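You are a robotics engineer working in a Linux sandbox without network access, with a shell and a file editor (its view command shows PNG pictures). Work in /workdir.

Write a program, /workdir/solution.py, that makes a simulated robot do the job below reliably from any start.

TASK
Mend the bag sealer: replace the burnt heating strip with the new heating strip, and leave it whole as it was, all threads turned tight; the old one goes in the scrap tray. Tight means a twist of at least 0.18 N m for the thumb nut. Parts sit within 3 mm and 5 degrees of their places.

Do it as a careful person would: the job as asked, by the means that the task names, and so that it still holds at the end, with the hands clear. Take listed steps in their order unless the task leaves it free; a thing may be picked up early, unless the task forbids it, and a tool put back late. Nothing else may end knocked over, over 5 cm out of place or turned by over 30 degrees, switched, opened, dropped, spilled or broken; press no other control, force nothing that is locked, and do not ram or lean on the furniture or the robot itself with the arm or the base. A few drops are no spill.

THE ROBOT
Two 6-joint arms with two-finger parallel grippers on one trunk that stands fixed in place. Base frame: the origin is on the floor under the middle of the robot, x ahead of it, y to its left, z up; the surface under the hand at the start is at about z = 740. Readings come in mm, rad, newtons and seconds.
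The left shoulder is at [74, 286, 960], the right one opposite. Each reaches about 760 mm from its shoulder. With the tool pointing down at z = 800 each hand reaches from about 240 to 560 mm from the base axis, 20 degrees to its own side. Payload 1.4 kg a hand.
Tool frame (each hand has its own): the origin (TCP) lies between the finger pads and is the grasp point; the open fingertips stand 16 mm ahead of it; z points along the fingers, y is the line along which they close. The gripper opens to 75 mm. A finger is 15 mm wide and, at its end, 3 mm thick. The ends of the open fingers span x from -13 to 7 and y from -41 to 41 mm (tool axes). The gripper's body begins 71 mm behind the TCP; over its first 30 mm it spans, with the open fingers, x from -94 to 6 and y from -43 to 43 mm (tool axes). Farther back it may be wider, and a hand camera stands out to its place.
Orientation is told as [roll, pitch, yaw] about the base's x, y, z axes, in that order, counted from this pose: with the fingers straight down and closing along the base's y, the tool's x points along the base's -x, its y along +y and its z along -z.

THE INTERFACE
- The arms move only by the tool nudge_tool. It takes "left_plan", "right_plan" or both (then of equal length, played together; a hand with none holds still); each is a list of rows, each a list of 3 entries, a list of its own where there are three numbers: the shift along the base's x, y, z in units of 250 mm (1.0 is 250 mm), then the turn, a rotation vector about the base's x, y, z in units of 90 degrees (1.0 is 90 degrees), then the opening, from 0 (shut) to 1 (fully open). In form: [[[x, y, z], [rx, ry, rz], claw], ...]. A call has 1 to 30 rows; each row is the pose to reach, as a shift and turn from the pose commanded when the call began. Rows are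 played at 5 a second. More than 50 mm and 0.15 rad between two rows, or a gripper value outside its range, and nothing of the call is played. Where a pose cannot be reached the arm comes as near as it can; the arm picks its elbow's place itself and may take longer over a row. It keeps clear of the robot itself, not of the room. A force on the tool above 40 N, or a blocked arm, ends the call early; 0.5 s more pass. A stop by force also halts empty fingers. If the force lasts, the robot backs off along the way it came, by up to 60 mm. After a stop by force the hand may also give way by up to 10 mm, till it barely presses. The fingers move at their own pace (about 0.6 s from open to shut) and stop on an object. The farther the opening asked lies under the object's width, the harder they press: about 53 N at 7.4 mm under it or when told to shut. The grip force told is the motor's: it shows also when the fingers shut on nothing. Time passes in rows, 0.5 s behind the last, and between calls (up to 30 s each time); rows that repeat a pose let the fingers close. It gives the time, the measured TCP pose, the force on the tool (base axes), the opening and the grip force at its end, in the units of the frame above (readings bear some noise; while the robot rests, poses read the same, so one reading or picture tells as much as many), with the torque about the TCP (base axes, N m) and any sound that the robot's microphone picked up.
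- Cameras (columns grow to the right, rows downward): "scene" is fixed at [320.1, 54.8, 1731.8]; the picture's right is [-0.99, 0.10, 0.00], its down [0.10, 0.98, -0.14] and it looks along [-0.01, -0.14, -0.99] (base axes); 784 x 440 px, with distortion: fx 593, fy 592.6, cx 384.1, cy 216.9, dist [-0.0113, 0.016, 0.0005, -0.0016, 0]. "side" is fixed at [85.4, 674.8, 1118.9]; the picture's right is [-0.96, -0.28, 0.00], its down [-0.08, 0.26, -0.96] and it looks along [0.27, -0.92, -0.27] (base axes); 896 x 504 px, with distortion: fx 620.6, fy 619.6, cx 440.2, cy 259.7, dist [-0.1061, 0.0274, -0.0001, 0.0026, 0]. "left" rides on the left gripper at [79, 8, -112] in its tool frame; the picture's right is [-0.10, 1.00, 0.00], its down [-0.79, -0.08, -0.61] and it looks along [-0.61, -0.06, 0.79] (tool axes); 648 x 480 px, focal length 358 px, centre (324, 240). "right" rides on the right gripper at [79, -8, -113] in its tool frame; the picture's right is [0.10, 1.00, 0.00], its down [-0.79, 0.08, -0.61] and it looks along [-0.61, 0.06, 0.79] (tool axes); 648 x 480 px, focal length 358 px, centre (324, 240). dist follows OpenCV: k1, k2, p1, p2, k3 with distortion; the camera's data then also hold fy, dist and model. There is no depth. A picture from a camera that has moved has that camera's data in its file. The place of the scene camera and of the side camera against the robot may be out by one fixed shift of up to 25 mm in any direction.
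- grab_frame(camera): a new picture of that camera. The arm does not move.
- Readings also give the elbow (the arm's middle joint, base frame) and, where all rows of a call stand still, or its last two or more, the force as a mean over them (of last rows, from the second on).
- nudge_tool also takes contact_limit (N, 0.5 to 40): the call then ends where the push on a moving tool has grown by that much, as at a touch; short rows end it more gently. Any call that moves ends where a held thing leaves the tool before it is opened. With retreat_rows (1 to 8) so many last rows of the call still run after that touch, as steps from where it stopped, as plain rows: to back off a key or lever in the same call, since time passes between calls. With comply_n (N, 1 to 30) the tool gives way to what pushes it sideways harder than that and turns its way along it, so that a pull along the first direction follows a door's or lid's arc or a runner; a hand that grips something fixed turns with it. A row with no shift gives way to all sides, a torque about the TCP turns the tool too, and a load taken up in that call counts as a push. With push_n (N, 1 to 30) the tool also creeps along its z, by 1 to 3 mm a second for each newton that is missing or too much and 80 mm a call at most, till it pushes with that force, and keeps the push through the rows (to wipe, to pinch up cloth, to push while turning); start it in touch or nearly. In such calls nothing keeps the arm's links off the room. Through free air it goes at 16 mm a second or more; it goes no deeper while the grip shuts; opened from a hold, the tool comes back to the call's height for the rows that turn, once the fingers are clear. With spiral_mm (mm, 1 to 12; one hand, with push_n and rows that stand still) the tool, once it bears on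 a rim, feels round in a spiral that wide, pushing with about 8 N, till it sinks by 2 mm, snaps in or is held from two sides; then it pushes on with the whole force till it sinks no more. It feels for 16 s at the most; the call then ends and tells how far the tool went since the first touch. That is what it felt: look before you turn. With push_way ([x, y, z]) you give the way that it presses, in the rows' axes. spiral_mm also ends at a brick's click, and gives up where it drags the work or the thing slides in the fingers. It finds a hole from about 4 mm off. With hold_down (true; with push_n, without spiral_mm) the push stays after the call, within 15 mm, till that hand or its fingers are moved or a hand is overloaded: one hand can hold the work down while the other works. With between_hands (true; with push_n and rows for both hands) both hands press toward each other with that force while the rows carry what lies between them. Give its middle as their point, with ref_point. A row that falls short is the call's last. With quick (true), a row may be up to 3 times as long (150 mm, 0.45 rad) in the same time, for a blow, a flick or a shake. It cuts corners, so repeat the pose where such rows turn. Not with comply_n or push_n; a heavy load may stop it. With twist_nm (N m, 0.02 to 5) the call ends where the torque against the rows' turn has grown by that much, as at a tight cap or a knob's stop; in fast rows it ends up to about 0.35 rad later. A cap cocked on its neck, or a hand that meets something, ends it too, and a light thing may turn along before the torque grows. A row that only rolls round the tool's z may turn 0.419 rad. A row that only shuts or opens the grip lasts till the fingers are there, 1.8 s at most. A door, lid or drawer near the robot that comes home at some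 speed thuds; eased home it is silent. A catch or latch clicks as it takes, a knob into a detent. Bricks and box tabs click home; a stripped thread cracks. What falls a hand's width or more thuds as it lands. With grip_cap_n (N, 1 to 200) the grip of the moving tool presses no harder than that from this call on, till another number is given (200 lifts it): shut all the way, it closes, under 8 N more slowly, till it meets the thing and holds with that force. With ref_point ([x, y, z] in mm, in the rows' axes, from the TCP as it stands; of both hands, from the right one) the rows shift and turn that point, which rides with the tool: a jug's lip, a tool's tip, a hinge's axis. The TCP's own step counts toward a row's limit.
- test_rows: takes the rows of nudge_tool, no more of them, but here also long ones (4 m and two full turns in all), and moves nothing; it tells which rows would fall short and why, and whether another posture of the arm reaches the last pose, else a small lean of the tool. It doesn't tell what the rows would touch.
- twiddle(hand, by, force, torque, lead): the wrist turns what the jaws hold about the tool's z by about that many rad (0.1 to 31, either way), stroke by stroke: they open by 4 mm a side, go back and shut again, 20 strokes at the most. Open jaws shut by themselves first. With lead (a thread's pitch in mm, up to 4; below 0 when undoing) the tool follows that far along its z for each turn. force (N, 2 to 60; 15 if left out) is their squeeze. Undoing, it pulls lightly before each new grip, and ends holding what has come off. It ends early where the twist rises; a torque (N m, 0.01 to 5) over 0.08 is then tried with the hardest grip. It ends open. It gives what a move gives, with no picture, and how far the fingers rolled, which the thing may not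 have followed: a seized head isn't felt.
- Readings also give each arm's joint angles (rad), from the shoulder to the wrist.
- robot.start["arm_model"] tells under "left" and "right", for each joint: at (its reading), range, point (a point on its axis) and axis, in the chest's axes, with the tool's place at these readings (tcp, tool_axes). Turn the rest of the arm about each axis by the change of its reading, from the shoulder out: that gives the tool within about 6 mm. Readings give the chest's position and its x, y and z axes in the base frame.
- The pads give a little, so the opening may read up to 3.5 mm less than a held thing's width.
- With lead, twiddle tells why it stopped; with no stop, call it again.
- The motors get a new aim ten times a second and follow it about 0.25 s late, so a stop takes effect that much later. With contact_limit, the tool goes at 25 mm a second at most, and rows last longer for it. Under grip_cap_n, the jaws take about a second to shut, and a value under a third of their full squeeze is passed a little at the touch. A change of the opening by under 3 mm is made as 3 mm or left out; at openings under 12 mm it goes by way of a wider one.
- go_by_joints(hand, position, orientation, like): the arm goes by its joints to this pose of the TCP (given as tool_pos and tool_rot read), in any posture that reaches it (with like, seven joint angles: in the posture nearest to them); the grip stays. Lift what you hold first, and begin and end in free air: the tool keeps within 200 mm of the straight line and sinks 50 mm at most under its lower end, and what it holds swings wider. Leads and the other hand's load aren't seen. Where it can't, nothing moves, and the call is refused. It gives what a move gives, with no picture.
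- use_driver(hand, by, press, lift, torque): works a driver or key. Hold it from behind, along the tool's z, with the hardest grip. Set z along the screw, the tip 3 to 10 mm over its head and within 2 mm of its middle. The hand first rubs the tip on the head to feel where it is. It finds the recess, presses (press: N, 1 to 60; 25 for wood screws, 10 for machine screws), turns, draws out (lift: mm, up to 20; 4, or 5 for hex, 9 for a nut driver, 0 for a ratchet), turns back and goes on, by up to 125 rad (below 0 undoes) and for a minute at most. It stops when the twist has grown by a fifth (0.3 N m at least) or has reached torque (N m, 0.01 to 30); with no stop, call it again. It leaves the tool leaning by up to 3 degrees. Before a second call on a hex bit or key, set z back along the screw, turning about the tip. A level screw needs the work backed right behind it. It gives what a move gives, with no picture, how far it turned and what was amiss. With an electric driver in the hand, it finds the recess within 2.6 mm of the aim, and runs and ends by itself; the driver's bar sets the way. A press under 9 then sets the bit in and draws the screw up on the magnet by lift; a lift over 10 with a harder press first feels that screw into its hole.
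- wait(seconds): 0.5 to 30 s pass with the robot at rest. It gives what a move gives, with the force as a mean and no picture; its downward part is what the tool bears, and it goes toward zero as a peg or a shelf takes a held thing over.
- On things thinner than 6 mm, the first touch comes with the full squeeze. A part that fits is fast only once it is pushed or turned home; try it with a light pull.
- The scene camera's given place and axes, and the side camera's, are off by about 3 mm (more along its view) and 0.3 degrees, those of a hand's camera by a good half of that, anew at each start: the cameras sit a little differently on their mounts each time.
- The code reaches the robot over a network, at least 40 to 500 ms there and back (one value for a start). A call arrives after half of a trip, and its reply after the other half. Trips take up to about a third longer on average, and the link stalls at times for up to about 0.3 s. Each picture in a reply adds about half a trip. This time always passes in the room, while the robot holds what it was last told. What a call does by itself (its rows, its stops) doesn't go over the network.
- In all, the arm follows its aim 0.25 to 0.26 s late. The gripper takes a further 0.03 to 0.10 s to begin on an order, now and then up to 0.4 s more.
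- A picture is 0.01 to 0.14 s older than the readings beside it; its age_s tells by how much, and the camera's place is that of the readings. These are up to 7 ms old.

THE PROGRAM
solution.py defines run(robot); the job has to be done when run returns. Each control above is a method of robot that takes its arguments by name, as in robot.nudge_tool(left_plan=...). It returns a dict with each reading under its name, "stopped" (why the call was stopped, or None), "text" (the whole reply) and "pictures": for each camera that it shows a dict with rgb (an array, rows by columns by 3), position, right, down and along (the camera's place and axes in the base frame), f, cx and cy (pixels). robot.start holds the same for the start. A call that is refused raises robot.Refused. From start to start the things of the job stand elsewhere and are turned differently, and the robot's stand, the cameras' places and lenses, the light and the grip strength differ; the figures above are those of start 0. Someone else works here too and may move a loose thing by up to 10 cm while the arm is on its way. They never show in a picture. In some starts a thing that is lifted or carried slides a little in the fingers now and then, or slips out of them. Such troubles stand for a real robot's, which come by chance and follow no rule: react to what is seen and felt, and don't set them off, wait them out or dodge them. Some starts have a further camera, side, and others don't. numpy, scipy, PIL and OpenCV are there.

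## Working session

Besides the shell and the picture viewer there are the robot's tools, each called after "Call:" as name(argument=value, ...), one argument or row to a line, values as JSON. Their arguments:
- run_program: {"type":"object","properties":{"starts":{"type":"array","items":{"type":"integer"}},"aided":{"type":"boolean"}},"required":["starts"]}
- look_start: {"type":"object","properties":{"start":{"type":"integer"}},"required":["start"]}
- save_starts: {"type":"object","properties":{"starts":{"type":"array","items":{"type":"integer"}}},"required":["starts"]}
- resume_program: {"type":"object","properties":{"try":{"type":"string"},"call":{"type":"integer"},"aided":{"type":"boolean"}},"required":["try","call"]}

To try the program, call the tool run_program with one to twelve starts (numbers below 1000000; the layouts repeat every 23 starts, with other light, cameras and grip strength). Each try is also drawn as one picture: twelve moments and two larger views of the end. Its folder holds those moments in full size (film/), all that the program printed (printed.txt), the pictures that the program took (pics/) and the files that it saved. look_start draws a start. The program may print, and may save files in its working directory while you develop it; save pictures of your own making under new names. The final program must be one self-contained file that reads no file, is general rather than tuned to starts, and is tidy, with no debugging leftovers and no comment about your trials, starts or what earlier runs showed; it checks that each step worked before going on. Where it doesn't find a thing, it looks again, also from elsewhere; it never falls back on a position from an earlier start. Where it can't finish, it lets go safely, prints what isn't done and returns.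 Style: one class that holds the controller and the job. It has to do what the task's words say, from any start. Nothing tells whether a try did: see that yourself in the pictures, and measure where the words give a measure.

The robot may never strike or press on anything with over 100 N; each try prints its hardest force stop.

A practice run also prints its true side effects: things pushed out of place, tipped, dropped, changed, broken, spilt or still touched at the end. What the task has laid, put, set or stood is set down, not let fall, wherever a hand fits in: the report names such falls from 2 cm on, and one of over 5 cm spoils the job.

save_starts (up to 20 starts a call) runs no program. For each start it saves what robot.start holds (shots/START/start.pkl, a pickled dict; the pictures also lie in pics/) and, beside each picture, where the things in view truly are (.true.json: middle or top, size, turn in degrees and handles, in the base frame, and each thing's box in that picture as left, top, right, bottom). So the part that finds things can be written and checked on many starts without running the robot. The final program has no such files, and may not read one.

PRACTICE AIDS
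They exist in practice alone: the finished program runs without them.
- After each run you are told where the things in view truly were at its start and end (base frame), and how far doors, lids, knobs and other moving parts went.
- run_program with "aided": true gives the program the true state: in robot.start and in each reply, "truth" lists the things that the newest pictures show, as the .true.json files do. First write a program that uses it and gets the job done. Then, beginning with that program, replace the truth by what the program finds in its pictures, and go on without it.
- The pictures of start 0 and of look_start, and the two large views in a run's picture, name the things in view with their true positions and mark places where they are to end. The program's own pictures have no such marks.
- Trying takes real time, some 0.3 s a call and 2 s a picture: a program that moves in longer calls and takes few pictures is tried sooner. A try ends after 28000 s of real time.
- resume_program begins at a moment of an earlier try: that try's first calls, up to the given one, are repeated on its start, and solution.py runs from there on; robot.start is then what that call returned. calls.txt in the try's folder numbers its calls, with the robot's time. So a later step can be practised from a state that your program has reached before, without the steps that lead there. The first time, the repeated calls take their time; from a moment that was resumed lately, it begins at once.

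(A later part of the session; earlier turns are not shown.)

```bash
cd /workdir && sed -n 721,1053p src/c_job.py; cat src/d_run.py
```

```text
        if self.parts[name] is PARTS[name]:
            self.see_held(self.look(hand))
        goal = pose @ inv(self.held.pose)
        self.go(hand, raised(goal, 14), step=12.0)
        if self.lower(hand, raised(goal, -1)) > (7 if self.parts[name].round else 13) + 2 * self.tries:
            raise Setback(f"something is under the {self.parts[name].title}")
        self.lying[name] = pose
        self.let_go(hand, self.parts[name].opening)

    def let_go(self, hand, opening):
        """Ease the hand, open it and raise it."""
        self.held = None
        self.play(hand, [self.tool(hand)] * 2, None, True)
        self.set_fingers(hand, opening)
        self.rise(hand, HOVER, 10.0)

    def fetch(self, name, ends):
        """Take a part in one of the given ways to hold it at its goal; if need be, by way of a free spot.

        Returns that way.
        """
        if ends and not self.way_to_take(name, ends):
            self.park(name, ends)
        if not self.way_to_take(name, ends):
            raise Setback(f"no hand can bring the {self.parts[name].title} to its place")
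        end, way = self.way_to_take(name, ends)
        self.grasp(name, end.hand, self.approach(name, SimpleNamespace(hand=end.hand, grip=end.grip, pose=way)))
        self.lift()
        return end

    def park(self, name, then):
        """Move a part to a free spot from which one of those ways to hold it can take it."""
        take, spot = self.way_to_move(name, then)
        self.grasp(name, take.hand, self.approach(name, take))
        self.lift()
        self.put(spot)

    # ------------------------------------------------------------ a fallen part

    def is_fit(self, name):
        """Whether a part can go to its place the way it lies; the burnt strip may lie either way up."""
        return self.parts[name] is PARTS[name] or name == "old"

    def examine(self, name):
        """Look at the fallen part from close by, to tell just where and in which attitude it lies.

        Returns the way in which a nut's top faces, which its brass insert tells.
        """
        stand = next(self.holds(name, [raised(self.lying[name], 20)], self.parts[name].grips), None)
        if stand:
            self.travel(stand.hand, raised(stand.pose @ stand.grip, HOVER), self.parts[name].opening + 12)
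            view, fits = self.look(stand.hand), []
            for thing in ATTITUDES[name]:
                self.parts[name] = thing
                found = self.match_part(view, name, self.rest(name, stand.pose), 30)
                fits.append((found.share + 0.3 * (thing is PARTS[name] and found.share > 0.7), thing, found))
            _, self.parts[name], found = max(fits, key=lambda entry: entry[0])
            if found.share > 0.6:
                self.lying[name] = self.rest(name, found.pose)
                brass = colours(view.rgb)["brass"] * shade(view, [at(found.pose, self.parts[name].hull * 0.8)], 0)
                L('   brass', brass.sum())
                return (view.pose - found.pose)[:3, 3] * (1 if brass.sum() > 15 else -1)
        self.searched.append(at(self.lying[name], self.parts[name].hull))
        raise Setback(f"the {self.parts[name].title} isn't where it seemed to be")

    def way_to_roll(self, name, facing):
        """A way to take a toppled nut and, at a free spot, a leaning pose from which it falls onto its next face."""
        thing, blocks, spots = self.parts[name], self.blocks([name])[1:], list(self.free_spots(name, self.lying[name]))
        for take in self.holds(name, [self.lying[name]], thing.grips):
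            lean = np.arcsin(take.grip[0, 2])
            angle = -75 * DEG * np.sign(lean) if thing.round else 55 * DEG * np.sign(facing @ take.pose[:3, 0])
            height = thing.half[0] * np.sin(abs(angle)) + thing.depth / 2 * (np.cos(angle) - 2)
            for spot, yaw in product(spots[::len(spots) // 60 + 1], np.arange(0, 360, 45) * DEG) if -36 < (lean + angle) / DEG < 46 else ():
                pose = sloped(spot[:3, 3] + height * UP, yaw, angle) @ frame(thing.depth / 2 * UP)
                if self.room(take.hand, pose @ take.grip, thing.opening, blocks) > 18 and self.can_carry(name, take, pose):
                    return SimpleNamespace(take=take, pose=pose, spot=spot)
        return None

    def way_to_pass(self, name):
        """A way to take a toppled bar, and the poses in which the hands hold it together from two of its sides."""
        thing, blocks = self.parts[name], self.blocks([name], True)
        roll = (90 if thing.depth == PARTS[name].depth else 45) * DEG
        for take, z, x, yaw, lean in product(self.holds(name, [self.lying[name]], thing.grips[:5]),
                                             (900, 950, 1000), (350, 300, 400), (0, 15, -15), (15, 0, 30)):
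            sides = {hand: flat((x, 0, z), yaw * DEG) @ frame(axes=turn([-roll * SIDE[hand], 0, 0])) for hand in SIDE}
            pose = sides[OTHER[take.hand]] @ frame(PARTS[name].depth / 2 * UP)
            tools = {take.hand: sides[take.hand] @ frame(thing.depth / 2 * UP) @ take.grip,
                     OTHER[take.hand]: pose @ hand_pose((60, 0, -PARTS[name].depth - 2), 0, lean)}
            left, right = (arm_balls(hand, tools[hand], 50) for hand in SIDE)
            if ((np.linalg.norm(left[:, None, :3] - right[:, :3], axis=-1) - left[:, 3:] - right[:, 3]).min() > 20
                    and all(min(linkage(hand, tool)[2], self.room(hand, tool, 50, blocks)) > 20
                            for hand in SIDE for tool in (tools[hand], tools[hand] @ BACK))):
                return SimpleNamespace(take=take, pose=pose, tools=tools)
        return None

    def pass_over(self, way):
        """Give the held bar to the other hand, which takes it by the face that may be its top."""
        name, giver, taker = self.held.name, self.held.hand, OTHER[self.held.hand]
        self.travel(giver, way.tools[giver])
        self.settle(giver, way.tools[giver], 3)
        self.travel(taker, way.tools[taker] @ BACK, 50, alone=False)
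        self.settle(taker, way.tools[taker], 3)
        taken = self.shut_on(PARTS[name], taker)
        if taken:
            self.parts[name] = PARTS[name]
            self.hold(name, taker, way.pose)
            self.stray = name
        free = giver if taken else taker
        self.set_fingers(free, 50)
        self.go(free, way.tools[free] @ BACK, step=12.0)
        if not taken:
            raise Setback(f"the {taker} hand missed the {PARTS[name].title}")

    def recover(self):
        """Move the fallen part to a free spot, and turn it over on the way if it has toppled."""
        name = self.stray
        facing = self.examine(name)
        way = not self.is_fit(name) and (self.way_to_roll(name, facing) if name in NUTS else self.way_to_pass(name))
        if not way:
            level_holds = [SimpleNamespace(hand=hand, grip=self.parts[name].grips[0]) for hand in SIDE]
            return self.park(name, self.ways_to_goal(name) if self.is_fit(name) else level_holds)
        self.grasp(name, way.take.hand, self.approach(name, way.take))
        self.lift()
        if name in NUTS:
            self.put(way.pose)
            self.lying[name] = way.spot
        else:
            self.pass_over(way)
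            self.set_aside()

    # ------------------------------------------------------------ nuts

    def swing(self, plan, point, yaw, opening, pace=0.22, **options):
        """Set the fingers, then turn the hand about a nut's axis to a yaw, by so many radians a row."""
        middle = (plan.low + plan.high) / 2
        now = middle + wrap(yaw_of(self.aim(plan.hand) @ inv(plan.grip)) - middle)
        yaws = np.linspace(now, yaw, int(abs(yaw - now) / pace) + 2)[1:]
        poses = [self.aim(plan.hand)] + [flat(point, each) @ plan.grip for each in [*yaws, yaw]]
        stopped = self.play(plan.hand, poses, opening, opening < 26, quick=pace > 0.14, **options)
        if opening < 26 and self.state[f"{plan.hand}_grip_width"] < 21:
            raise Setback("the fingers missed the nut")
        return stopped

    def comes_off(self, name, hand, pose):
        """Pull lightly at the gripped nut at that pose, and tell whether it has left its stud; it is then held."""
        before, aim = self.tool(hand), self.aim(hand)
        for pull, rise in ((10, 2.5), (18, 9)):
            self.go(hand, raised(aim, pull), step=2.5, touching=True)
            if -self.off(hand, before)[2] < rise:
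                self.go(hand, aim, step=4.0, touching=True)
                return False
        self.hold(name, hand, self.tool(hand) @ inv(before) @ pose)
        del self.fitted[name]
        return True

    def unscrew(self, name):
        """Turn a nut off its stud and put it on the table."""
        plan = self.plan_turning(name)
        hand, thing = plan.hand, self.parts[name]
        self.reserve_spots()
        _, spot = self.way_to_park(name, [plan])
        point = self.approach(name, plan)[:3, 3]
        if self.fitted[name] == THREAD:    # it has fallen back, and jams unless the thread takes it first
            self.swing(plan, point, plan.high, thing.opening)
            self.swing(plan, point, plan.low, 17)
            self.fitted[name] -= lead(plan.high - plan.low)
        for _ in range(60):
            self.swing(plan, point, plan.low, thing.opening)
            rise = min(lead(plan.high - plan.low), THREAD - self.fitted[name])
            self.fitted[name] += rise
            point = point + rise * UP
            self.swing(plan, point, plan.high, 17)
            if self.fitted[name] > THREAD - 0.4 and self.comes_off(name, hand, flat(point, plan.high)):
                self.go(hand, raised(plan.pose @ plan.grip, HOVER + THREAD))
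                return self.put(spot)
        raise Setback(f"the {thing.title} doesn't come off")

    def start_nut(self, name, plan):
        """Set the held nut on its stud and give it a first turn. Returns the middle of its seat."""
        self.travel(plan.hand, raised(plan.pose, HOVER) @ inv(self.held.pose))
        goal = self.onto_stud(self.sight(plan.pose), 0)
        seat = goal[:3, 3] - self.held_off(goal)[0] * (1, 1, 0)
        self.swing(SimpleNamespace(**{**vars(plan), "grip": inv(self.held.pose)}), seat - 2 * UP, plan.low, 0, 0.09)
        self.held, self.fitted[name] = None, THREAD
        return seat

    def moment(self, hand):
        return self.state[f"{hand}_moment"][2]

    def takes_twist(self, plan, point, twist):
        """Turn the nut on in small steps, and tell whether the reading of its twist comes up to that much."""
        self.swing(plan, point, plan.high, self.parts["front"].opening)
        for yaw in np.arange(plan.high, plan.low, -4 * DEG)[1:16]:
            self.swing(plan, point, yaw, 17)
            L('   step', self.moment(plan.hand), step_to(self.tool(plan.hand), self.aim(plan.hand))[5] / DEG, self.state[f"{plan.hand}_finger_force"])
            if self.moment(plan.hand) > twist:
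                return True
        return False

    def screw_on(self, name):
        """Put a nut back and turn it tight."""
        plan, thing = self.plan_turning(name), self.parts[name]
        if name in self.fitted:
            seat = self.approach(name, plan)[:3, 3] - self.fitted[name] * UP
        else:
            self.fetch(name, [plan])
            seat = self.start_nut(name, plan)
        idle, twist = [], TIGHT
        for stroke in range(80):
            self.swing(plan, seat + self.fitted[name] * UP, plan.high, thing.opening)
            self.fitted[name] = max(0.0, self.fitted[name] - lead(plan.high - plan.low))
            point = seat + self.fitted[name] * UP
            stopped = self.swing(plan, point - (0 if stroke else 5) * UP, plan.low, 17, twist_nm=0.2)
            if stroke == 1 and self.comes_off(name, plan.hand, flat(point, plan.low)):
                raise Setback(f"the thread doesn't take the {thing.title}")
            L('   stroke', self.fitted[name], stopped, self.moment(plan.hand), step_to(self.tool(plan.hand), self.aim(plan.hand))[5] / DEG, self.state[f"{plan.hand}_finger_force"])
            friction = max(0.0, np.median(idle)) if len(idle) > 2 else 0.05
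            if not stopped and self.moment(plan.hand) < friction + 0.2:
                idle.append(self.moment(plan.hand))
            elif self.takes_twist(plan, point, friction + twist):
                self.let_go(plan.hand, thing.opening)
                self.tight.add(name)
                return
            elif not self.fitted[name]:
                twist = max(0.24, twist - 0.04)
        raise Setback(f"the {thing.title} doesn't get tight")

    # ------------------------------------------------------------ onto the studs

    def sight(self, goal):
        """Look at the held part and the sealer together. Returns the goal on the sealer as the hand has it."""
        thing, view = self.parts[self.held.name], self.look(self.held.hand)
        if not self.see_held(view):
            raise Setback(f"the {thing.title} sits askew in the fingers")
        seat = self.see_sealer(view) @ thing.seat
        yaw = yaw_of(goal) + (0 if thing.round else wrap(2 * (yaw_of(seat) - yaw_of(goal))) / 2)
        return level(seat @ flat((0, 0, 0), yaw - yaw_of(seat)), thing.hole)

    def held_off(self, goal):
        """From the held part to a goal: the shift of its near hole, and the turn."""
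        pose, hole = self.tool(self.held.hand) @ self.held.pose, self.parts[self.held.name].hole
        return at(goal, hole) - at(pose, hole), wrap(yaw_of(goal) - yaw_of(pose))

    def over(self, goal, height, tilt=0.0, yaw=0.0):
        """The held part's pose with its near hole that high over a goal, and its far end lifted and turned."""
        return raised(goal, height) @ hinged(self.parts[self.held.name].hole, tilt, yaw)

    def carry(self, poses, **options):
        """Take the held part through poses."""
        hand, poses = self.held.hand, [pose @ inv(self.held.pose) for pose in poses]
        return self.play(hand, between(self.aim(hand), poses[0], 3.0) + poses[1:] + poses[-1:], **options)

    def onto_stud(self, goal, tilt):
        """Bring the held part's near hole down over its stud. Returns the goal, seen anew.

        The aim is corrected on the way down, as the joints' friction then stays the same. A part that
        bears on the stud sticks there, so after a miss it is lifted and aimed a little aside.
        """
        thing = self.parts[self.held.name]
        look = (lambda pose: pose) if thing.round else self.sight
        for attempt in range(18):
            aside = frame(0.75 * np.sqrt(max(0, attempt - 1)) * turn([0, 0, 2.4 * attempt])[:, 0])
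            for height in (13, 9, 6, 3)[bool(attempt):]:
                self.carry([aside @ self.over(goal, thing.catch + height, tilt)])
                goal = look(goal) if height == 9 else goal
            L('   above', attempt, self.held_off(aside @ goal)[0])
            if np.linalg.norm(self.held_off(aside @ goal)[0][:2]) < 1.3 or attempt % 3 == 2:
                self.carry([aside @ self.over(goal, thing.catch - 7, tilt)], touching=True)
                L('   peck', self.held_off(goal)[0])
                if -self.held_off(goal)[0][2] < thing.catch - 1:
                    self.carry([self.over(goal, thing.catch - SINK, tilt)], touching=True)
                    goal = look(goal)
                    off = self.held_off(goal)[0]
                    L('   down', off)
                    if -off[2] < thing.catch - (2.5 if thing.round else 5.5) and np.linalg.norm(off[:2]) < 4:
                        return goal
            self.carry([self.over(goal, thing.catch + 18, tilt)], touching=True)
            goal = self.sight(goal) if thing.round else goal
        raise Setback(f"the {thing.title} doesn't go onto its stud")

    def onto_studs(self, goal):
        """Set the held bar on the studs: the near hole first, then, once it is in line, the far one.

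        Returns the goal, seen anew.
        """
        tilt, height, trim = 5 * DEG, self.parts[self.held.name].catch - SINK, 0.0
        goal = self.onto_stud(self.sight(goal), tilt)
        for _ in range(6):
            astray = self.held_off(goal)[1]
            L('   astray', astray / DEG, trim / DEG)
            if abs(astray) < 0.2 * DEG:
                break
            trim += 0.8 * astray
            self.carry([self.over(goal, height, tilt, trim)], touching=True)
            goal = self.sight(goal)
        self.carry([self.over(goal, height, each, trim) for each in np.linspace(tilt, 0.5 * DEG, 6)]
                   + [self.over(goal, height, (0.5 - 2.5 * k) * DEG, (2 - k) * DEG * np.sin(3 * np.pi * k)) for k in np.linspace(0, 1, 19)[1:]],
                   touching=True)
        self.carry([self.over(goal, -3, -0.5 * DEG)], touching=True)
        return self.sight(goal)

    def is_seated(self, seat, pose):
        """Whether both holes of a bar at that pose are down on the studs."""
        holes = box((-STUD_X, STUD_X), (0,), (0,))
        off = at(inv(seat) @ pose, holes) - holes
        L('   seated', *off)
        return abs(off[:, :2]).max() < 4 and off[:, 2].max() < 5

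    def check_seat(self, name, pose):
        """From its far end, see that a bar lies flat at that pose; if it doesn't, note where it is."""
        thing = self.parts[name]
        view = self.look_at("front" if pose[:3, 0] @ self.sealer()[:3, 0] > 0 else "rear")
        seat = self.see_sealer(view) @ thing.seat
        seat = seat @ flat((0, 0, 0), np.pi * (seat[:3, 0] @ pose[:3, 0] < 0))
        found = max((locate(view, thing.model, seat @ hinged(thing.hole, tilt, 0), (1, 1, 1, 0.5, 2, 3), thing.hole, 2, 4)
                     for tilt in (0, thing.catch / 2 / STUD_X)), key=lambda found: found.share)
        if found.share < 0.55 or not self.is_seated(seat, found.pose):
            del self.fitted[name]
            self.lying[name], self.stray = found.pose, name
            raise Setback(f"the {thing.title} isn't down on both studs")

    def install(self, name):
        """Put a bar onto the studs."""
        end = self.fetch(name, self.ways_to_goal(name))
        for _ in range(3):
            self.travel(end.hand, raised(end.pose, OVER_STUDS) @ inv(self.held.pose))
            goal = self.onto_studs(end.pose)
            if self.is_seated(goal, self.tool(end.hand) @ self.held.pose):
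                self.fitted[name] = 0.0
                self.let_go(end.hand, self.parts[name].opening)
                return self.check_seat(name, goal)
            self.rise(end.hand, OVER_STUDS, 4.0)
        raise Setback(f"the {self.parts[name].title} doesn't go down on both studs")

    # ------------------------------------------------------------ the whole job

    def scrap(self):
        """Lay the burnt strip in the scrap tray."""
        self.put(self.fetch("old", self.ways_to_goal("old")).pose, "scrap")

    def is_scrapped(self):
        return "old" in self.lying and np.all(abs(at(inv(self.lying["scrap"]) @ self.lying["old"], PARTS["old"].hull)[:, :2]) < (162, 57))

    def steps_left(self):
        """What is still to do, in order, as (description, action)."""
        steps = [] if self.surveyed else [("find the things", self.survey)]
        if self.stray:
            steps.append((f"pick up the {PARTS[self.stray].title}", self.recover))
        if "old" in self.fitted:
            if "new" in self.lying and not self.way_to_take("new", self.ways_to_goal("new")):
                steps.append(("lay the new strip ready", lambda: self.park("new", self.ways_to_goal("new"))))
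            steps += [(f"take the {name} nut off", partial(self.unscrew, name)) for name in NUTS if name in self.fitted]
            if "cover" in self.fitted:
                steps.append(("take the cover off", lambda: self.park("cover", self.ways_to_goal("cover"))))
        if not self.is_scrapped():
            steps.append(("lay the burnt strip in the scrap tray", self.scrap))
        steps += [(f"fit the {PARTS[name].title}", partial(self.install, name))
                  for name in ("new", "cover") if name not in self.fitted or "old" in self.fitted]
        return steps + [(f"screw the {name} nut on", partial(self.screw_on, name)) for name in NUTS if name not in self.tight]

    def clear_hands(self):
        """Raise the hands out of the work; one that holds no loose part opens first."""
        for hand in SIDE:
            if at(self.tool(hand), TIP)[2] > TABLE + RAIL + 60:
                continue
            if self.held and self.held.hand == hand:
                self.rise(hand, HOVER, 4.0)
            else:
                self.set_fingers(hand, max(self.opening[hand], self.state[f"{hand}_grip_width"] + 10))
                self.rise(hand, HOVER, 10.0)

    def set_aside(self):
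        """Put the held part down on a free spot."""
        held = self.held
        take = SimpleNamespace(hand=held.hand, grip=inv(held.pose), pose=self.tool(held.hand) @ held.pose)
        self.put(self.way_to_park(held.name, [take])[1])

    def regroup(self):
        """After a setback, free the hands and find the things anew."""
        self.clear_hands()
        if self.held:
            self.look_over()
            self.set_aside()
        if self.surveyed:
            self.find_things()
            if self.tries > 1:
                self.overviews += self.other_views(True)

    def run(self):
        """Work through the steps; after a setback regroup, and go on from the state that is found."""
        trouble = None
        for _ in range(50):
            try:
                if trouble:
                    self.regroup()
                if self.steps_left():
                    self.steps_left()[0][1]()
                trouble, self.tries = None, 0
                if not self.steps_left():
                    self.find_things()
                    if not self.steps_left():
                        print("The sealer is mended.")
                        return
            except Setback as setback:
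                trouble, self.tries = setback, self.tries + 1
                print(f"Setback: {setback}.")
                if self.tries > 7:
                    break
        self.give_up()

    def give_up(self):
        for action in (self.clear_hands, lambda: self.held and self.set_aside(), self.go_home):
            with suppress(Setback):
                action()
        print("Not done: " + "; ".join(description for description, _ in self.steps_left()) + ".")


def run(robot):
    Mender(robot).run()
```

```bash
cd /workdir && cat src/z_dev.py; ls runs/049_start76; tail -60 runs/049_start76/printed.txt | cut -c1-200; cat t19.py
```

```text
# ================= DEV ONLY =================
import pickle as _pk, time as _tm, functools as _ft, os as _os, traceback as _tb
_log = open('log.txt', 'w'); _n = [0]; _M = [None]
np.set_printoptions(suppress=True, linewidth=200)
def L(*a):
    m = _M[0]
    print('%6.1f #%d' % (m.state['time'] if m else 0, _n[0]), *[np.round(x, 2) if isinstance(x, (np.ndarray, float, np.floating)) else x for x in a], file=_log, flush=True)
def pp(T): return '%s %s' % (T[:3, 3].round(1), (Rotation.from_matrix(T[:3, :3]).as_euler('xyz') / DEG).round(1))
def tw(T): return (twist(T) / (1, 1, 1, DEG, DEG, DEG)).round(2)
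class _Rb:
    def __init__(s, r): s._r = r; s.start = r.start; s.Refused = r.Refused; s.truth = s.truth0 = None
    def __getattr__(s, k):
        f = getattr(s._r, k)
        def g(**kw):
            _n[0] += 1; o = f(**kw)
            if o.get('truth'): s.truth = o['truth']
            if o.get('truth') and kw.get('camera') == 'scene': s.truth0 = o['truth']
            if 'time' in o and k != 'grab_frame':
                h = 'left' if 'left_plan' in kw or kw.get('hand') == 'left' else 'right'
                ex = [l[:200] for l in o['text'].split('\n') if not l.startswith(('left_', 'right_', 'chest', 'time', 'left joints', 'right joints'))]
                rows = kw.get(h + '_plan', [[[0] * 3, [0] * 3, 0]])
                print('%6.1f #%d   %s %s n%d d%s r%s %s -> %s F%s M%s w%.1f %.0fN %s' % (o['time'], _n[0], k[:5], h[0], len(rows), (np.array(rows[-1][0]) * 250).round(1), (np.array(rows[-1][1]) * 90).round(1),
                      {a: b for a, b in kw.items() if 'plan' not in a} or '', o[h + '_tool_pos'], o[h + '_force'], o[h + '_moment'], o[h + '_grip_width'], o[h + '_finger_force'], ex or ''), file=_log, flush=True)
            return o
        return g
_locate = locate; _k = [0]
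def locate(view, model, guess, spread, about=(0, 0, 0), span=0, swing=0):
    f = _locate(view, model, guess, spread, about, span, swing); _k[0] += 1
    L('  locate', _k[0], model.__qualname__.split('.')[0], 'span', span, 'share', f.share, 'vis', f.visible, 'chg', f.change / (1, 1, 1, DEG, DEG, DEG), 'sd', np.sqrt(np.diag(f.doubt)) / (1, 1, 1, DEG, DEG, DEG))
    im = np.clip(view.rgb[..., ::-1] * 1.1, 0, 255).astype('u1'); im[view.blind > 0, 2] = np.maximum(im[view.blind > 0, 2], 70)
    for p, g, s in zip(f.pixels, f.good, f.shown):
        if s: cv2.circle(im, (int(p[0] * 16), int(p[1] * 16)), 8, (0, 255, 0) if g else (0, 0, 255), -1, cv2.LINE_AA, 4)
    cv2.imwrite('fit%03d.jpg' % _k[0], im)
    return f
def _wrap(name):
    f = getattr(Mender, name)
    @_ft.wraps(f)
    def g(self, *a, **kw):
        if not name.startswith('see'): L('>', name, *[x for x in a if isinstance(x, str)])
        t = _tm.process_time()
        try: r = f(self, *a, **kw)
        except Setback as e:
            if not hasattr(e, 'seen'): L('!! SETBACK', name, e); e.seen = 1
            raise
        if name == 'see_sealer' and 0: L('   belief', self.belief[:12] / DEG, self.belief[12:] / (1, 1, DEG), 'resid', tw(inv(self.sealer()) @ r))
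        if name == 'examine': L('   EXAMINED', a[0], self.parts[a[0]].half, self.parts[a[0]].depth, 'upright' * (self.parts[a[0]] is PARTS[a[0]]), pp(self.lying[a[0]]))
        if name == 'way_to_roll': L('   roll', r and (r.take.hand, pp(r.take.pose @ r.take.grip), pp(r.pose)), 'cpu', _tm.process_time() - t)
        if name == 'way_to_pass': L('   pass', r and (r.take.hand, pp(r.take.pose @ r.take.grip), pp(r.pose), [pp(x) for x in r.tools.values()]), 'cpu', _tm.process_time() - t)
        if name == 'see_held': L('   held', pp(self.held.pose))
        if name == 'plan_turning': L('   plan', r.hand, 'lean', np.arccos(-r.grip[2, 2]) / DEG, r.low / DEG, r.high / DEG)
        if name == 'way_to_park': L('   spot', r[0].hand, pp(r[1]), 'cpu', _tm.process_time() - t)
        if name == 'find_things': L('   shift', self.shift, 'mount', self.mount['left'], self.mount['right'], {k: pp(v) for k, v in self.lying.items()})
        if name == 'find_things' and self.stray: L('   STRAY', self.stray, self.parts[self.stray].half, pp(self.lying[self.stray]), 'truth', [(t.get('name'), t.get('centre'), t.get('yaw'), t.get('tilt')) for t in (self.robot.truth0 or []) if any(w in t.get('name', '') for w in ('strip', 'nut'))])
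        if name in _CK:
            self._t = self.state['time']; self._att = {k: [a is v for a in ATTITUDES[k]].index(True) for k, v in self.parts.items()}; _pk.dump({k: v for k, v in vars(self).items() if k not in ('robot', 'state', 'parts')}, open('ck%d.pkl' % _n[0], 'wb')); L('CHECKPOINT', name, _n[0])
        return r
    setattr(Mender, name, g)
_CK = ('survey', 'unscrew', 'put', 'install', 'screw_on', 'lift', 'start_nut', 'regroup', 'recover')
for _x in _CK + ('see_sealer', 'see_held', 'plan_turning', 'way_to_park', 'approach', 'park', 'fetch', 'regroup', 'takes_twist', 'onto_stud', 'check_seat', 'find_things', 'set_aside', 'examine', 'way_to_roll', 'way_to_pass', 'pass_over'):
    if hasattr(Mender, _x): _wrap(_x)
_DROP = dict(p=0.0, left=None, seen=None, n=0, most=3, rng=None, rows=(3, 36), only=None)
_play = Mender.play
def _play2(self, hand, poses, openings=None, touching=False, **options):
    D = _DROP
    if D['p'] and self.held and self.held.hand == hand and not touching:
        if D['rng'] is None: D['rng'] = np.random.default_rng(int(abs(np.sum(self.robot.start['left_tool_pos']) * 10 + np.sum(self.robot.start['right_force']) * 1000)) + D.get('seed', 0))
        if D['seen'] is not self.held:
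            D['seen'] = self.held
            ok = D['n'] < D['most'] and not D.get('just') and D['rng'].random() < D['p'] and (not D['only'] or self.held.name in D['only'])
            D['left'] = int(D['rng'].integers(*D['rows'])) if ok else None; D['just'] = False
        if D['left'] is not None:
            if D['left'] < len(poses) - 1:
                k = D['left']; D['left'] = None; D['n'] += 1; D['just'] = True
                w = self.state[hand + '_grip_width']; poses = poses[:k + 2]
                L('DROP', self.held.name, 'row', k, pp(poses[k] @ self.held.pose))
                _play(self, hand, poses, [0] * k + [w + 7] * (len(poses) - k), touching, **options)
                self.go(hand, raised(self.aim(hand), 0), touching=True)
                self.last[self.held.name] = self.tool(hand) @ self.held.pose; self.stray, self.held = self.held.name, None; self.lying.pop(self.stray, None)
                raise Setback('DROPPED the ' + self.stray)
            D['left'] = max(0, D['left'] - len(poses))
    return _play(self, hand, poses, openings, touching, **options)
Mender.play = _play2
_RESUME = None; _TODO = None
def run(robot):
    r = _Rb(robot)
    if _RESUME:
        import glob
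        def dist(f):
            d = _pk.load(open(f, 'rb'))
            return sum(np.linalg.norm(d['sent'][h][:3, 3] - robot.start[h + '_tool_pos']) for h in SIDE) + (abs(d['_t'] - robot.start['time']) * 10 if '_t' in d else 0)
        f = min([f for pat in _RESUME for f in glob.glob('/workdir/runs/' + pat + '.pkl')], key=dist); print('resume', f[14:], round(dist(f), 1))
        m = Mender.__new__(Mender); m.__dict__.update(_pk.load(open(f, 'rb'))); m.robot, m.state = r, robot.start; [m.__dict__.setdefault(k, v) for k, v in dict(last={}, searched=[]).items()]; m.parts = {k: ATTITUDES[k][m.__dict__.get('_att', {}).get(k, 0)] for k in PARTS}; _n[0] = int(f.split('ck')[-1][:-4])
    else: m = Mender(r)
    _M[0] = m
    try: (_TODO or Mender.run)(m)
    except Exception as e:
        _tb.print_exc(file=_log); _log.flush(); print('EXC', repr(e)[:300])
    print('cpu %.0f' % _tm.process_time())
def _after_slip(m, name=None, most=9):
    m.sent = {h: m.reading(h) for h in SIDE}
    name = name or m.stray or (m.held and m.held.name) or next(n for n in NUTS if n in m.fitted)
    if m.held: m.last[name] = m.tool(m.held.hand) @ m.held.pose
    m.held = None; m.stray = name; m.lying.pop(name, None); m.fitted.pop(name, None); m.tries = 1; trouble = True
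    for _ in range(most):
        try:
            if trouble: m.regroup()
            if not m.stray: break
            m.recover(); trouble, m.tries = None, 0
            if not m.stray: break
        except Setback as e:
            trouble = e; m.tries += 1; print('Setback', e)
            if m.tries > 2: break
    print('stray' if m.stray else 'recovered', name)

def _topple(m, name, att):
    """turn an upright loose part over on purpose"""
    m.sent = {h: m.reading(h) for h in SIDE}
    orig = PARTS[name]; PARTS[name] = ATTITUDES[name][att]; m.parts[name] = orig; m.stray = name
    way = m.way_to_pass(name)
    m.grasp(name, way.take.hand, m.approach(name, way.take)); m.lift(); m.pass_over(way); m.set_aside()
    PARTS[name] = orig; m.last[name] = m.lying[name]; m.go_home()

def _topple_nut(m, name, att):
    m.sent = {h: m.reading(h) for h in SIDE}; m.stray = name
    for k in range(att):
        if k: facing = -m.examine(name)
        else: facing = None; m.parts[name] = ATTITUDES[name][2]
        way = m.way_to_roll(name, facing)
        m.grasp(name, way.take.hand, m.approach(name, way.take)); m.lift(); m.put(way.pose); m.lying[name] = way.spot
    m.last[name] = m.lying[name]; m.go_home()
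def _series(m, cases):
    for name, att in cases:
        L('=== CASE', name, att)
        try: (_topple_nut if name in NUTS else _topple)(m, name, att)
        except Setback as e: print('toppling failed', e)
        L('=== TOPPLED'); t = m.state['time']; _after_slip(m, name, 6); print(name, att, 'took', round(m.state['time'] - t))
        if m.stray: break
calls.txt
ck156.pkl
ck163.pkl
ck168.pkl
ck178.pkl
ck208.pkl
ck218.pkl
ck227.pkl
film
film.png
fit001.jpg
fit002.jpg
fit003.jpg
fit004.jpg
fit005.jpg
fit006.jpg
fit007.jpg
fit008.jpg
fit009.jpg
fit010.jpg
fit011.jpg
fit012.jpg
fit013.jpg
fit014.jpg
fit015.jpg
fit016.jpg
fit017.jpg
fit018.jpg
fit019.jpg
fit020.jpg
fit021.jpg
fit022.jpg
fit023.jpg
fit024.jpg
fit025.jpg
fit026.jpg
fit027.jpg
fit028.jpg
fit029.jpg
fit030.jpg
fit031.jpg
fit032.jpg
fit033.jpg
fit034.jpg
fit035.jpg
fit036.jpg
fit037.jpg
fit038.jpg
fit039.jpg
fit040.jpg
fit041.jpg
fit042.jpg
fit043.jpg
fit044.jpg
fit045.jpg
fit046.jpg
fit047.jpg
log.txt
pics
printed.txt
solution.py
resume 035_start76/ck146.pkl 0.8
Setback the rear nut slipped out of the fingers
recovered rear
rear 1 took 105
toppling failed no free way for the right hand
Setback no free way for the right hand
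Setback no free way for the right hand
stray new
new 2 took 8
cpu 22
from fake import *
def pp(T): return '%s %s' % (T[:3, 3].round(0), (Rotation.from_matrix(T[:3, :3]).as_euler('xyz') / DEG).round(0))
m=Fake(4); d=pickle.load(open('runs/035_start73/ck184.pkl','rb')); m.__dict__.update(d); m.now=dict(m.sent)
print({k:pp(v) for k,v in m.lying.items()}, pp(m.sealer()))
ends=m.ways_to_goal('cover'); print([(e.hand,pp(e.pose)) for e in ends])
end,way=m.way_to_take('cover',ends); goal=raised(way@end.grip,HOVER); start=m.aim('right'); print(pp(start),pp(goal))
blocks=m.blocks([],True)
def room(pose):
    return round(m.room('right',pose,32,blocks),1), round(linkage('right',m.as_read('right',pose))[2]), int(np.argmin([gap(arm_balls('right',pose,32),[k]) for k in blocks]))
up=m.aloft('right',start); over=m.aloft('right',goal); print(pp(up),pp(over))
for a,b in ((start,up),(up,over),(over,goal)): print([room(p) for p in [a]+between(a,b,15)])
print(len(m.route('right',start,goal,32,None) or []))
```

```bash
cd /workdir && cat src/a_vision.py
```

```text
"""Replace the heating strip of an impulse bag sealer with two soft arms.

Poses are 4 x 4 matrices in the base frame, in mm. A part's own frame lies in the
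middle of its top face, x along the part; the sealer's lies on its rail, x away from
the hinge.
"""
from contextlib import suppress
from functools import partial
from itertools import chain, product
from types import SimpleNamespace

import cv2
import numpy as np
from scipy.spatial.transform import Rotation

DEG = np.pi / 180
UP = np.array([0.0, 0.0, 1.0])

# Sizes of the things.
TABLE = 740.0
RAIL = 77.0                  # the sealer's rail over the table
STUD_X, STUD_TOP = 108.0, 22.0
PITCH, THREAD = 0.8, 5.2     # a nut comes off its thread this high over its seat

# Weights of red, green, blue and the brightest of them that are higher inside an edge than outside it.
METAL, BLUE, BRASS, BROWN = (1, 0, -0.5, 0), (-1, 0, 1, 0), (0.5, 0.5, -1, 0), (1, 0, -1, 0)
CREAM, RIBBON, EYELET, DARK = (1, 0.3, -1, 0), (-1, -0.3, 1, 0), (0, 0, -1, 0), (0, 0, 0, -1)
ANY = (0, 0, 0, 0)           # an edge that may show as any change of colour


# ---------------------------------------------------------------- geometry

def turn(vector):
    return cv2.Rodrigues(np.array(vector, float))[0]


def turn_of(matrix):
    return Rotation.from_matrix(matrix).as_rotvec()


def frame(point=(0, 0, 0), axes=None):
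    pose = np.eye(4)
    pose[:3, 3] = point
    if axes is not None:
        pose[:3, :3] = axes
    return pose


def flat(point, yaw):
    return frame(point, turn([0, 0, yaw]))


def inv(pose):
    return frame(-pose[:3, :3].T @ pose[:3, 3], pose[:3, :3].T)


def at(pose, points):
    return np.asarray(points, float) @ pose[:3, :3].T + pose[:3, 3]


def twist(pose):
    return np.r_[pose[:3, 3], turn_of(pose[:3, :3])]


def yaw_of(pose):
    return np.arctan2(pose[1, 0], pose[0, 0])


def level(pose, about):
    """The level pose that agrees with a slightly tilted one at a point of its own."""
    return flat(at(pose, about), yaw_of(pose)) @ frame(np.negative(about))


def wrap(angle):
    return (angle + np.pi) % (2 * np.pi) - np.pi


def ramp(value, low, high):
    return np.clip((value - low) / (high - low), 0, 1).astype(np.float32)


def box(xs, ys, zs):
    return np.array([(x, y, z) for x in xs for y in ys for z in zs], float)


def drum(x, radius, zs):
    return np.array([(x + radius * np.cos(a), radius * np.sin(a), z)
                     for a in np.arange(12) * 30 * DEG for z in zs])


# ---------------------------------------------------------------- pictures

def make_view(picture):
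    """A picture with its colour cast and brightness evened out, and its camera."""
    rgb = np.asarray(picture["rgb"], np.float32)
    some = rgb[::4, ::4].reshape(-1, 3)
    some = some[(np.ptp(some, axis=1) < 0.25 * some.max(1)) & (some.max(1) < 245)]
    grey = np.median(some[some.sum(1) >= np.median(some.sum(1))], axis=0)
    rgb = cv2.GaussianBlur(rgb * (160 / grey).astype(np.float32), (0, 0), 0.7)
    axes = np.column_stack([picture["right"], picture["down"], picture["along"]])
    return SimpleNamespace(
        rgb=rgb, tones=np.dstack([rgb, rgb.max(-1)]),
        pose=frame(picture["position"], Rotation.from_matrix(axes).as_matrix()),
        focal=np.array([picture["f"], picture.get("fy", picture["f"])]),
        centre=np.array([picture["cx"], picture["cy"]]) - 0.5,
        dist=picture.get("dist"), blind=np.pad(np.zeros(np.subtract(rgb.shape[:2], 12), np.uint8), 6, constant_values=1))


def project(view, points):
    local = at(inv(view.pose), points)
    xy = local[..., :2] / np.maximum(local[..., 2:], 1.0)
    if view.dist is not None:
        k1, k2, p1, p2, k3 = view.dist
        xy = np.clip(xy, -1.3, 1.3)
        x, y, r2 = xy[..., 0], xy[..., 1], (xy ** 2).sum(-1)
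        gain = 1 + k1 * r2 + k2 * r2 ** 2 + k3 * r2 ** 3
        xy = np.stack([x * gain + 2 * p1 * x * y + p2 * (r2 + 2 * x * x),
                       y * gain + 2 * p2 * x * y + p1 * (r2 + 2 * y * y)], -1)
    return view.centre + view.focal * xy


def sample(image, pixels, outside=0, how=cv2.INTER_LINEAR):
    pixels = np.clip(pixels, -99, 9999).astype(np.float32)
    return cv2.remap(image, pixels[..., 0], pixels[..., 1], how, borderValue=(outside,) * 4)


def covered(mask, pixels, outside=True):
    return sample(mask, pixels, int(outside), cv2.INTER_NEAREST) > 0


def shade(view, hulls, margin=2):
    """The pixels that the given convex bodies cover."""
    mask = np.zeros_like(view.blind)
    for points in hulls:
        corners = np.clip(project(view, points), -9999, 9999).round().astype(np.int32)
        cv2.fillConvexPoly(mask, cv2.convexHull(corners), 1)
    return cv2.dilate(mask, np.ones((2 * margin + 1,) * 2, np.uint8))


def finger_hulls(width):
    """Points around each finger and the gripper's body, in the tool frame."""
    finger = np.array([(7, 0, 16), (-3, 0, 16), (7, 3, 16), (-3, 3, 16), (-55, 0, -32), (-55, 14, -32),
                       (7, 0, -60), (7, 38, -58), (7, 30, -36), (-60, 0, -60), (-60, 38, -58)], float)
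    finger[:, 1] += width / 2
    return [finger, finger * (1, -1, 1), box((-94, 8), (-62, 62), (-90, -60))]


def colours(rgb):
    """How much each pixel looks like each material, from 0 to 1."""
    r, g, b = np.moveaxis(rgb, -1, 0)
    red, yellow, blue, light = (r - g) / (r + 10), (g - b) / (g + 10), (b - r) / (b + 10), (r + g + b) / 3
    peak, tint = rgb.max(-1), np.ptp(rgb, axis=-1) / (light + 25)
    grey, ground = ramp(tint, 0.34, 0.22), cv2.morphologyEx(peak, cv2.MORPH_CLOSE, np.ones((11, 11), np.uint8))
    return dict(
        blue=ramp(blue, 0.22, 0.42) * ramp(b - g, 0, 10),
        steel=ramp(blue, 0.03, 0.08) * ramp(blue, 0.42, 0.3) * ramp(b - g, 0, 5),
        red=ramp(red, 0.36, 0.48),
        green=ramp((g - r) / (g + 10), 0.2, 0.35) * ramp(g - b, 0, 10),
        brown=ramp(red, 0.08, 0.16) * ramp(red, 0.48, 0.4) * ramp(yellow, 0.08, 0.18),
        brass=ramp(yellow, 0.1, 0.3) * ramp(red, 0.3, 0.22) * ramp(red, -0.08, 0.0),
        cream=ramp(light / (cv2.blur(light, (11, 11)) + 1), 1.0, 1.2) * ramp(light, 100, 130) * grey,
        dark=ramp(light, 125, 90) * grey,
        burnt=ramp(peak / (ground + 1), 0.88, 0.68) * ramp(tint, 0.5, 0.32),
        table=ramp(light, 80, 110) * grey)


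def top_view(view, height, middle, half, cell):
    """The level plane at that height seen from above: places, colours, and what is seen."""
    xs, ys = (m + np.arange(-h, h + 1e-6, cell) for m, h in zip(middle, np.broadcast_to(half, 2)))
    places = np.stack([*np.meshgrid(xs, ys, indexing="ij"), np.full((len(xs), len(ys)), height)], -1)
    pixels = project(view, places)
    return places, colours(sample(view.rgb, pixels)), ~covered(view.blind, pixels)


def distinct(tried, about, apart):
    """Of many (score, pose), the best three poses that don't lie together."""
    best = []
    for _, pose in sorted(tried, key=lambda entry: -entry[0]):
        if len(best) < 3 and all(np.linalg.norm(at(pose, about) - at(other, about)) > apart for other in best):
            best.append(pose)
    return best


def search(view, pattern, height, middle, half, yaws):
    """The few places where a flat pattern fits well, the best one first."""
    cell, size = pattern.cell, pattern.size // pattern.cell * pattern.cell
    places, maps, seen = top_view(view, height, middle[:2], np.add(half, size), cell)
    seen = seen.astype(np.float32)
    u, v = np.meshgrid(*[np.arange(-size, size + 1e-6, cell)] * 2, indexing="ij")
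    tried = []
    for yaw in yaws:
        x, y = u * np.cos(yaw) + v * np.sin(yaw), v * np.cos(yaw) - u * np.sin(yaw)
        score = 0
        for name, weight, zone in pattern.zones:
            inside = zone(x, y).astype(np.float32)
            there, shown = (cv2.matchTemplate(image, inside / inside.sum(), cv2.TM_CCORR) for image in (maps[name] * seen, seen))
            score = score + weight * (there + 0.1 * (weight < 0)) / (shown + 0.1) * 1.1
        for _ in range(3):
            i, j = np.unravel_index(score.argmax(), score.shape)
            tried.append((score[i, j], flat(places[i + len(u) // 2, j + len(u) // 2], yaw)))
            score[max(i - 15, 0):i + 15, max(j - 15, 0):j + 15] = -1
    return distinct([entry for entry in tried if entry[0] > 0.3], (0, 0, 0), 20)


def patch(a, b, x0=0):
    return lambda x, y: (abs(x - x0) <= a) & (abs(y) <= b)


def disc(radius):
    return lambda x, y: np.hypot(x, y) <= radius


def border(inner, outer):
    return lambda x, y: outer(x, y) & ~inner(x, y)


def slab(colour, a, b, rim, cell):
    """The pattern of a rectangle of one colour. A pattern's zones are (colour, weight, which x, y)."""
    return SimpleNamespace(cell=cell, size=np.hypot(a, b) + 2 * rim, zones=[
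        (colour, 1, patch(a, b)), (colour, -0.7, border(patch(a, b + cell), patch(a, b + rim))),
        (colour, -0.3, border(patch(a + cell, b), patch(a + 2 * rim, b)))])


PATTERNS = dict(
    sealer=SimpleNamespace(cell=4, size=190, zones=[
        ("blue", 0.7, border(patch(140, 17), patch(130, 32))), ("blue", 0.3, patch(28, 25, -157)),
        ("blue", -0.7, patch(126, 15)), ("blue", -0.3, patch(12, 40, 152))]),
    spares=slab("green", 160, 55, 16, 4), scrap=slab("red", 160, 55, 16, 4),
    new=slab("cream", 118, 6, 12, 2.5), old=slab("burnt", 118, 6, 12, 2.5), cover=slab("brown", 92, 11, 12, 3),
    nut=SimpleNamespace(cell=1.5, size=30, zones=[
        ("dark", 0.7, border(disc(7), disc(12))), ("brass", 0.3, disc(5)), ("dark", -0.8, border(disc(19), disc(28)))]))


# ---------------------------------------------------------------- models of edges
#
# An edge sample is (point, tangent, colour, radius of a rounded edge). Seen from the camera, the
# inside lies on the left of the tangent. A model takes the camera's place in the thing's frame
# and lists (edge samples, convex bodies that may hide them).

def line(start, end, colour, step=3.0, radius=0.0):
    start, end = np.array(start, float), np.array(end, float)
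    length = np.linalg.norm(end - start)
    count = max(2, int(length / step))
    return np.array([[*start + (end - start) * (i + 0.5) / count, *(end - start) / length, *colour, radius]
                     for i in range(count)])


def outline(a, b, z, colour):
    return np.vstack([line((1 - a, -b, z), (a - 1, -b, z), colour), line((a, 0.7 - b, z), (a, b - 0.7, z), colour, 1.3),
                      line((a - 1, b, z), (1 - a, b, z), colour), line((-a, b - 0.7, z), (-a, 0.7 - b, z), colour, 1.3)])


def ring(x, z, radius, colour, count=24):
    return np.array([[x + radius * np.cos(a), radius * np.sin(a), z, -np.sin(a), np.cos(a), 0, *colour, 0]
                     for a in np.arange(count) * 2 * np.pi / count])


def silhouette(edges, eye, depth):
    """The edges of a top face, with those whose wall the camera sees moved to the wall's foot."""
    edges = edges.copy()
    edges[np.cross(edges[:, 3:6], eye - edges[:, :3])[:, 2] < 0, 2] -= depth
    return edges


def nut_model(eye):
    return [(np.vstack([ring(0, 0.4, 5.3, BRASS), ring(0, 0.4, 2.6, DARK, 12),
                        silhouette(ring(0, 0, 12.7, DARK, 36), eye, 14)]), [])]


def new_strip_model(eye):
    return [(np.vstack([outline(118, 7.04, 0, CREAM), outline(100, 1.85, 0.1, RIBBON),
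                        *[ring(x, 0.1, 6.1, EYELET) for x in (-STUD_X, STUD_X)]]), [])]


def old_strip_model(eye):
    return [(np.vstack([silhouette(outline(118, 7, 0, DARK), eye, 9),
                        *[ring(x, 0.1, 6, BRASS) for x in (-STUD_X, STUD_X)]]), [])]


def cover_model(eye):
    return [(outline(92.7, 11.56, 0.3, BROWN), [])]


def contour_model(corners, colour):
    """The bare outline of a convex body."""
    def model(eye):
        rays = (corners - eye)[:, :2] / np.maximum(eye[2] - corners[:, 2:], 1.0)
        path = corners[cv2.convexHull(rays.astype(np.float32), returnPoints=False)[:, 0]]
        return [(np.vstack([line(start, end, colour, max(1.3, np.linalg.norm(end - start) / 80))
                            for start, end in zip(path, np.roll(path, -1, axis=0))]), [])]
    return model


def sealer_model(bar, nuts, untouched):
    """bar: the part that lies uppermost on the rail, if any; nuts: the top of each end's nut, or None.

    The cover has play on its studs, so its edges count only while it is untouched.
    """
    def model(eye):
        hiding = [drum(end * STUD_X, 13.5, (top - 14, top)) if top else drum(end * STUD_X, 3, (0, STUD_TOP))
                  for end, top in nuts.items()]
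        groups = [(outline(92.7, 11.56, 12.3, BROWN), hiding)] if bar == "cover" and untouched else []
        foot = {None: 0, "cover": 12}.get(bar, 9)
        for end, top in nuts.items():
            low, high = (end * STUD_X, 0, foot + 1.5), (end * STUD_X, 0, STUD_TOP - 1)
            groups.append((ring(end * STUD_X, top + 0.4, 5.3, BRASS) if top else
                           np.vstack([line(low, high, BRASS, 1.2, 2.35), line(high, low, BRASS, 1.2, 2.35)]), []))
        if bar:
            hiding = hiding + [box((-123, 123), (-12.5, 12.5) if bar == "cover" else (-7.5, 7.5), (1, foot))]
        rims = [line((-150 if side < 0 else 120, 36.5 * side, -8), (120 if side < 0 else -150, 36.5 * side, -8), BLUE, 5, 6)
                for side in (-1, 1) if eye[1] * side < 42]
        if eye[0] < 130:
            rims.append(line((126, -32, -8), (126, 32, -8), BLUE, 4, 6))
        return groups + [(outline(126, 17, 0, METAL), hiding),
                         (np.vstack(rims), hiding + [box((-195, -150), (-30, 30), (0, 50))])]
    return model


def finger_model(width):
    y = width / 2
    sides = [((-4, y, 15), (-18.4, y, -1), 1.2), ((7, y + 5.2, -1), (7, y + 2.6, 13), 1.2),
             ((7, y + 2.2, 13.9), (7, y + 0.4, 13.9), 0.4)]
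    edges = [line(*np.multiply((start, end), (1, side, 1))[::side], DARK, step)
             for start, end, step in sides for side in (1, -1)]
    return lambda eye: [(np.vstack(edges), [])]


# ---------------------------------------------------------------- fitting a model to a picture

def lay_out(view, model, pose):
    """A model's edge samples in the picture: pixels, outward normals and which ones can be seen."""
    groups = model(at(inv(pose), view.pose[:3, 3]))
    edges = np.vstack([group for group, _ in groups])
    points = at(pose, edges[:, :3])
    pixels = project(view, points)
    along = project(view, points + 0.5 * edges[:, 3:6] @ pose[:3, :3].T) - pixels
    normal = along[:, ::-1] * (-1, 1) / (np.linalg.norm(along, axis=1, keepdims=True) + 1e-9)
    bulge = normal * edges[:, 10:] * view.focal[0] / np.maximum(at(inv(view.pose), points)[:, 2:], 1.0)
    pixels, first, free = pixels + bulge, 0, []
    for group, hulls in groups:
        mask = shade(view, [at(pose, hull) for hull in hulls])
        free.append(~covered(mask, pixels[None, first:first + len(group)], False)[0])
        first += len(group)
    return SimpleNamespace(points=edges[:, :3], colours=edges[:, 6:10], pixels=pixels, normal=normal, bulge=bulge,
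                           free=np.concatenate(free), ends=abs(edges[:, 3]) < 0.9)


def contrast(drop, weights):
    """How strongly an edge of some colour shows in a drop of the tones across it."""
    return (drop * weights).sum(-1) if weights.any() else abs(drop).max(-1)


def balance(found, shown, ends):
    """The share of the visible edges that were found, the long ones and the ends counting alike."""
    return sum((found * shown * kind).sum(-1) / ((shown * kind).sum(-1) + 3) for kind in (ends, ~ends)) / 2


def hunt(view, model, guess, span, swing, about):
    """The best few places of a model on a grid of shifts and turns in its own plane."""
    edges = lay_out(view, model, guess)
    step = max(1.2, np.linalg.norm(at(guess, about) - view.pose[:3, 3]) / view.focal[0] * 3, span / 20)
    shifts = np.arange(-(span // step), span // step + 1) * step
    grid = np.array([(x, y, 0) for x in shifts for y in shifts])
    soft = cv2.GaussianBlur(view.tones, (0, 0), 1.3)
    slopes = [cv2.Sobel(soft, cv2.CV_32F, *order, scale=1 / 8) for order in ((1, 0), (0, 1))]
    tried = []
    for yaw in np.arange(-swing, swing + 0.1, 1.0) * DEG:
        pose = guess @ frame(about, turn([0, 0, yaw])) @ frame(-about)
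        pixels = project(view, at(pose, edges.points + grid[:, None])) + edges.bulge
        fall = contrast(-sum(sample(slope, pixels) * edges.normal[:, k, None] for k, slope in enumerate(slopes)), edges.colours)
        scores = balance(ramp(fall, 1, 6), edges.free & ~covered(view.blind, pixels), edges.ends)
        tried += [(scores[i], pose @ frame(grid[i])) for i in np.argsort(-scores)[:12]]
    return distinct(tried, about, 3)


def find_edges(view, edges, reach):
    """How far along its normal each sample's edge lies in the picture, and how sharp it is."""
    steps = np.arange(-reach - 1.5, reach + 1.6, 0.5)
    across = edges.pixels[:, None] + edges.normal[:, None] * steps[:, None]
    along = edges.normal[:, None, ::-1] * (1, -1)
    profile = sum(sample(view.tones, across + k * along, how=cv2.INTER_CUBIC) for k in (-1, 0, 1)) / 3
    fall, steps = contrast(profile[:, :-2] - profile[:, 2:], edges.colours[:, None]), steps[1:-1]
    peak = 1 + np.argmax((fall * np.exp(-0.3 * (steps / reach) ** 2))[:, 1:-1], axis=1)
    before, top, after = (fall[np.arange(len(peak)), peak + k] for k in (-1, 0, 1))
    offset = steps[peak] + 0.25 * np.clip((before - after) / np.minimum(before - 2 * top + after, -1e-6), -2, 2)
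    return offset, np.where(top >= np.maximum(before, after) - 0.3, top, 0)


def fit(view, model, guess, spread, about, start, reaches=(6, 4, 3, 2, 2)):
    """Move a model from start till its edges lie on the picture's, held to guess as spread says."""
    def moved(change):
        return guess @ frame(about + change[:3], turn(change[3:])) @ frame(-about)

    def across(change):
        return (project(view, at(moved(change), edges.points)) * edges.normal).sum(1)

    spread = np.array(spread) * (1, 1, 1, DEG, DEG, DEG)
    change = twist(frame(-about) @ inv(guess) @ start @ frame(about))
    for reach in reaches:
        edges = lay_out(view, model, moved(change))
        offset, sharp = find_edges(view, edges, reach)
        shown = edges.free & ~covered(view.blind, edges.pixels[None])[0]
        now = across(change)
        slopes = np.column_stack([(across(change + 1e-4 * e) - now) / 1e-4 for e in np.eye(6)])
        for softness in (0.6, 0.3, 0.2, 0.2):
            miss = across(change) - now - offset
            weight = shown * ramp(sharp, 3, 10) / (1 + (miss / (softness * reach)) ** 2) ** 2 / (0.3 * reach) ** 2
            stiffness = slopes.T @ (slopes * weight[:, None]) + np.diag(spread ** -2)
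            change = change - np.linalg.solve(stiffness, slopes.T @ (weight * miss) + change / spread ** 2)
    good = shown & (sharp > 4) & (abs(miss) < 0.9)
    return SimpleNamespace(pose=moved(change), share=balance(good, shown, edges.ends), visible=shown.mean(), doubt=np.linalg.inv(stiffness),
                           pixels=edges.pixels, good=good, shown=shown, miss=miss, sharp=sharp, change=change)


def locate(view, model, guess, spread, about=(0, 0, 0), span=0, swing=0):
    """Find a model near a guess.

    spread: how far the guess may be off along and about its own axes (mm and degrees, turning
    about the given point); span and swing: how far to search for it in its plane.
    """
    about = np.array(about, float)
    starts = [guess] + (hunt(view, model, guess, span, swing, about) if span else [])
    return max((fit(view, model, guess, spread, about, start) for start in starts), key=lambda found: found.share)
```

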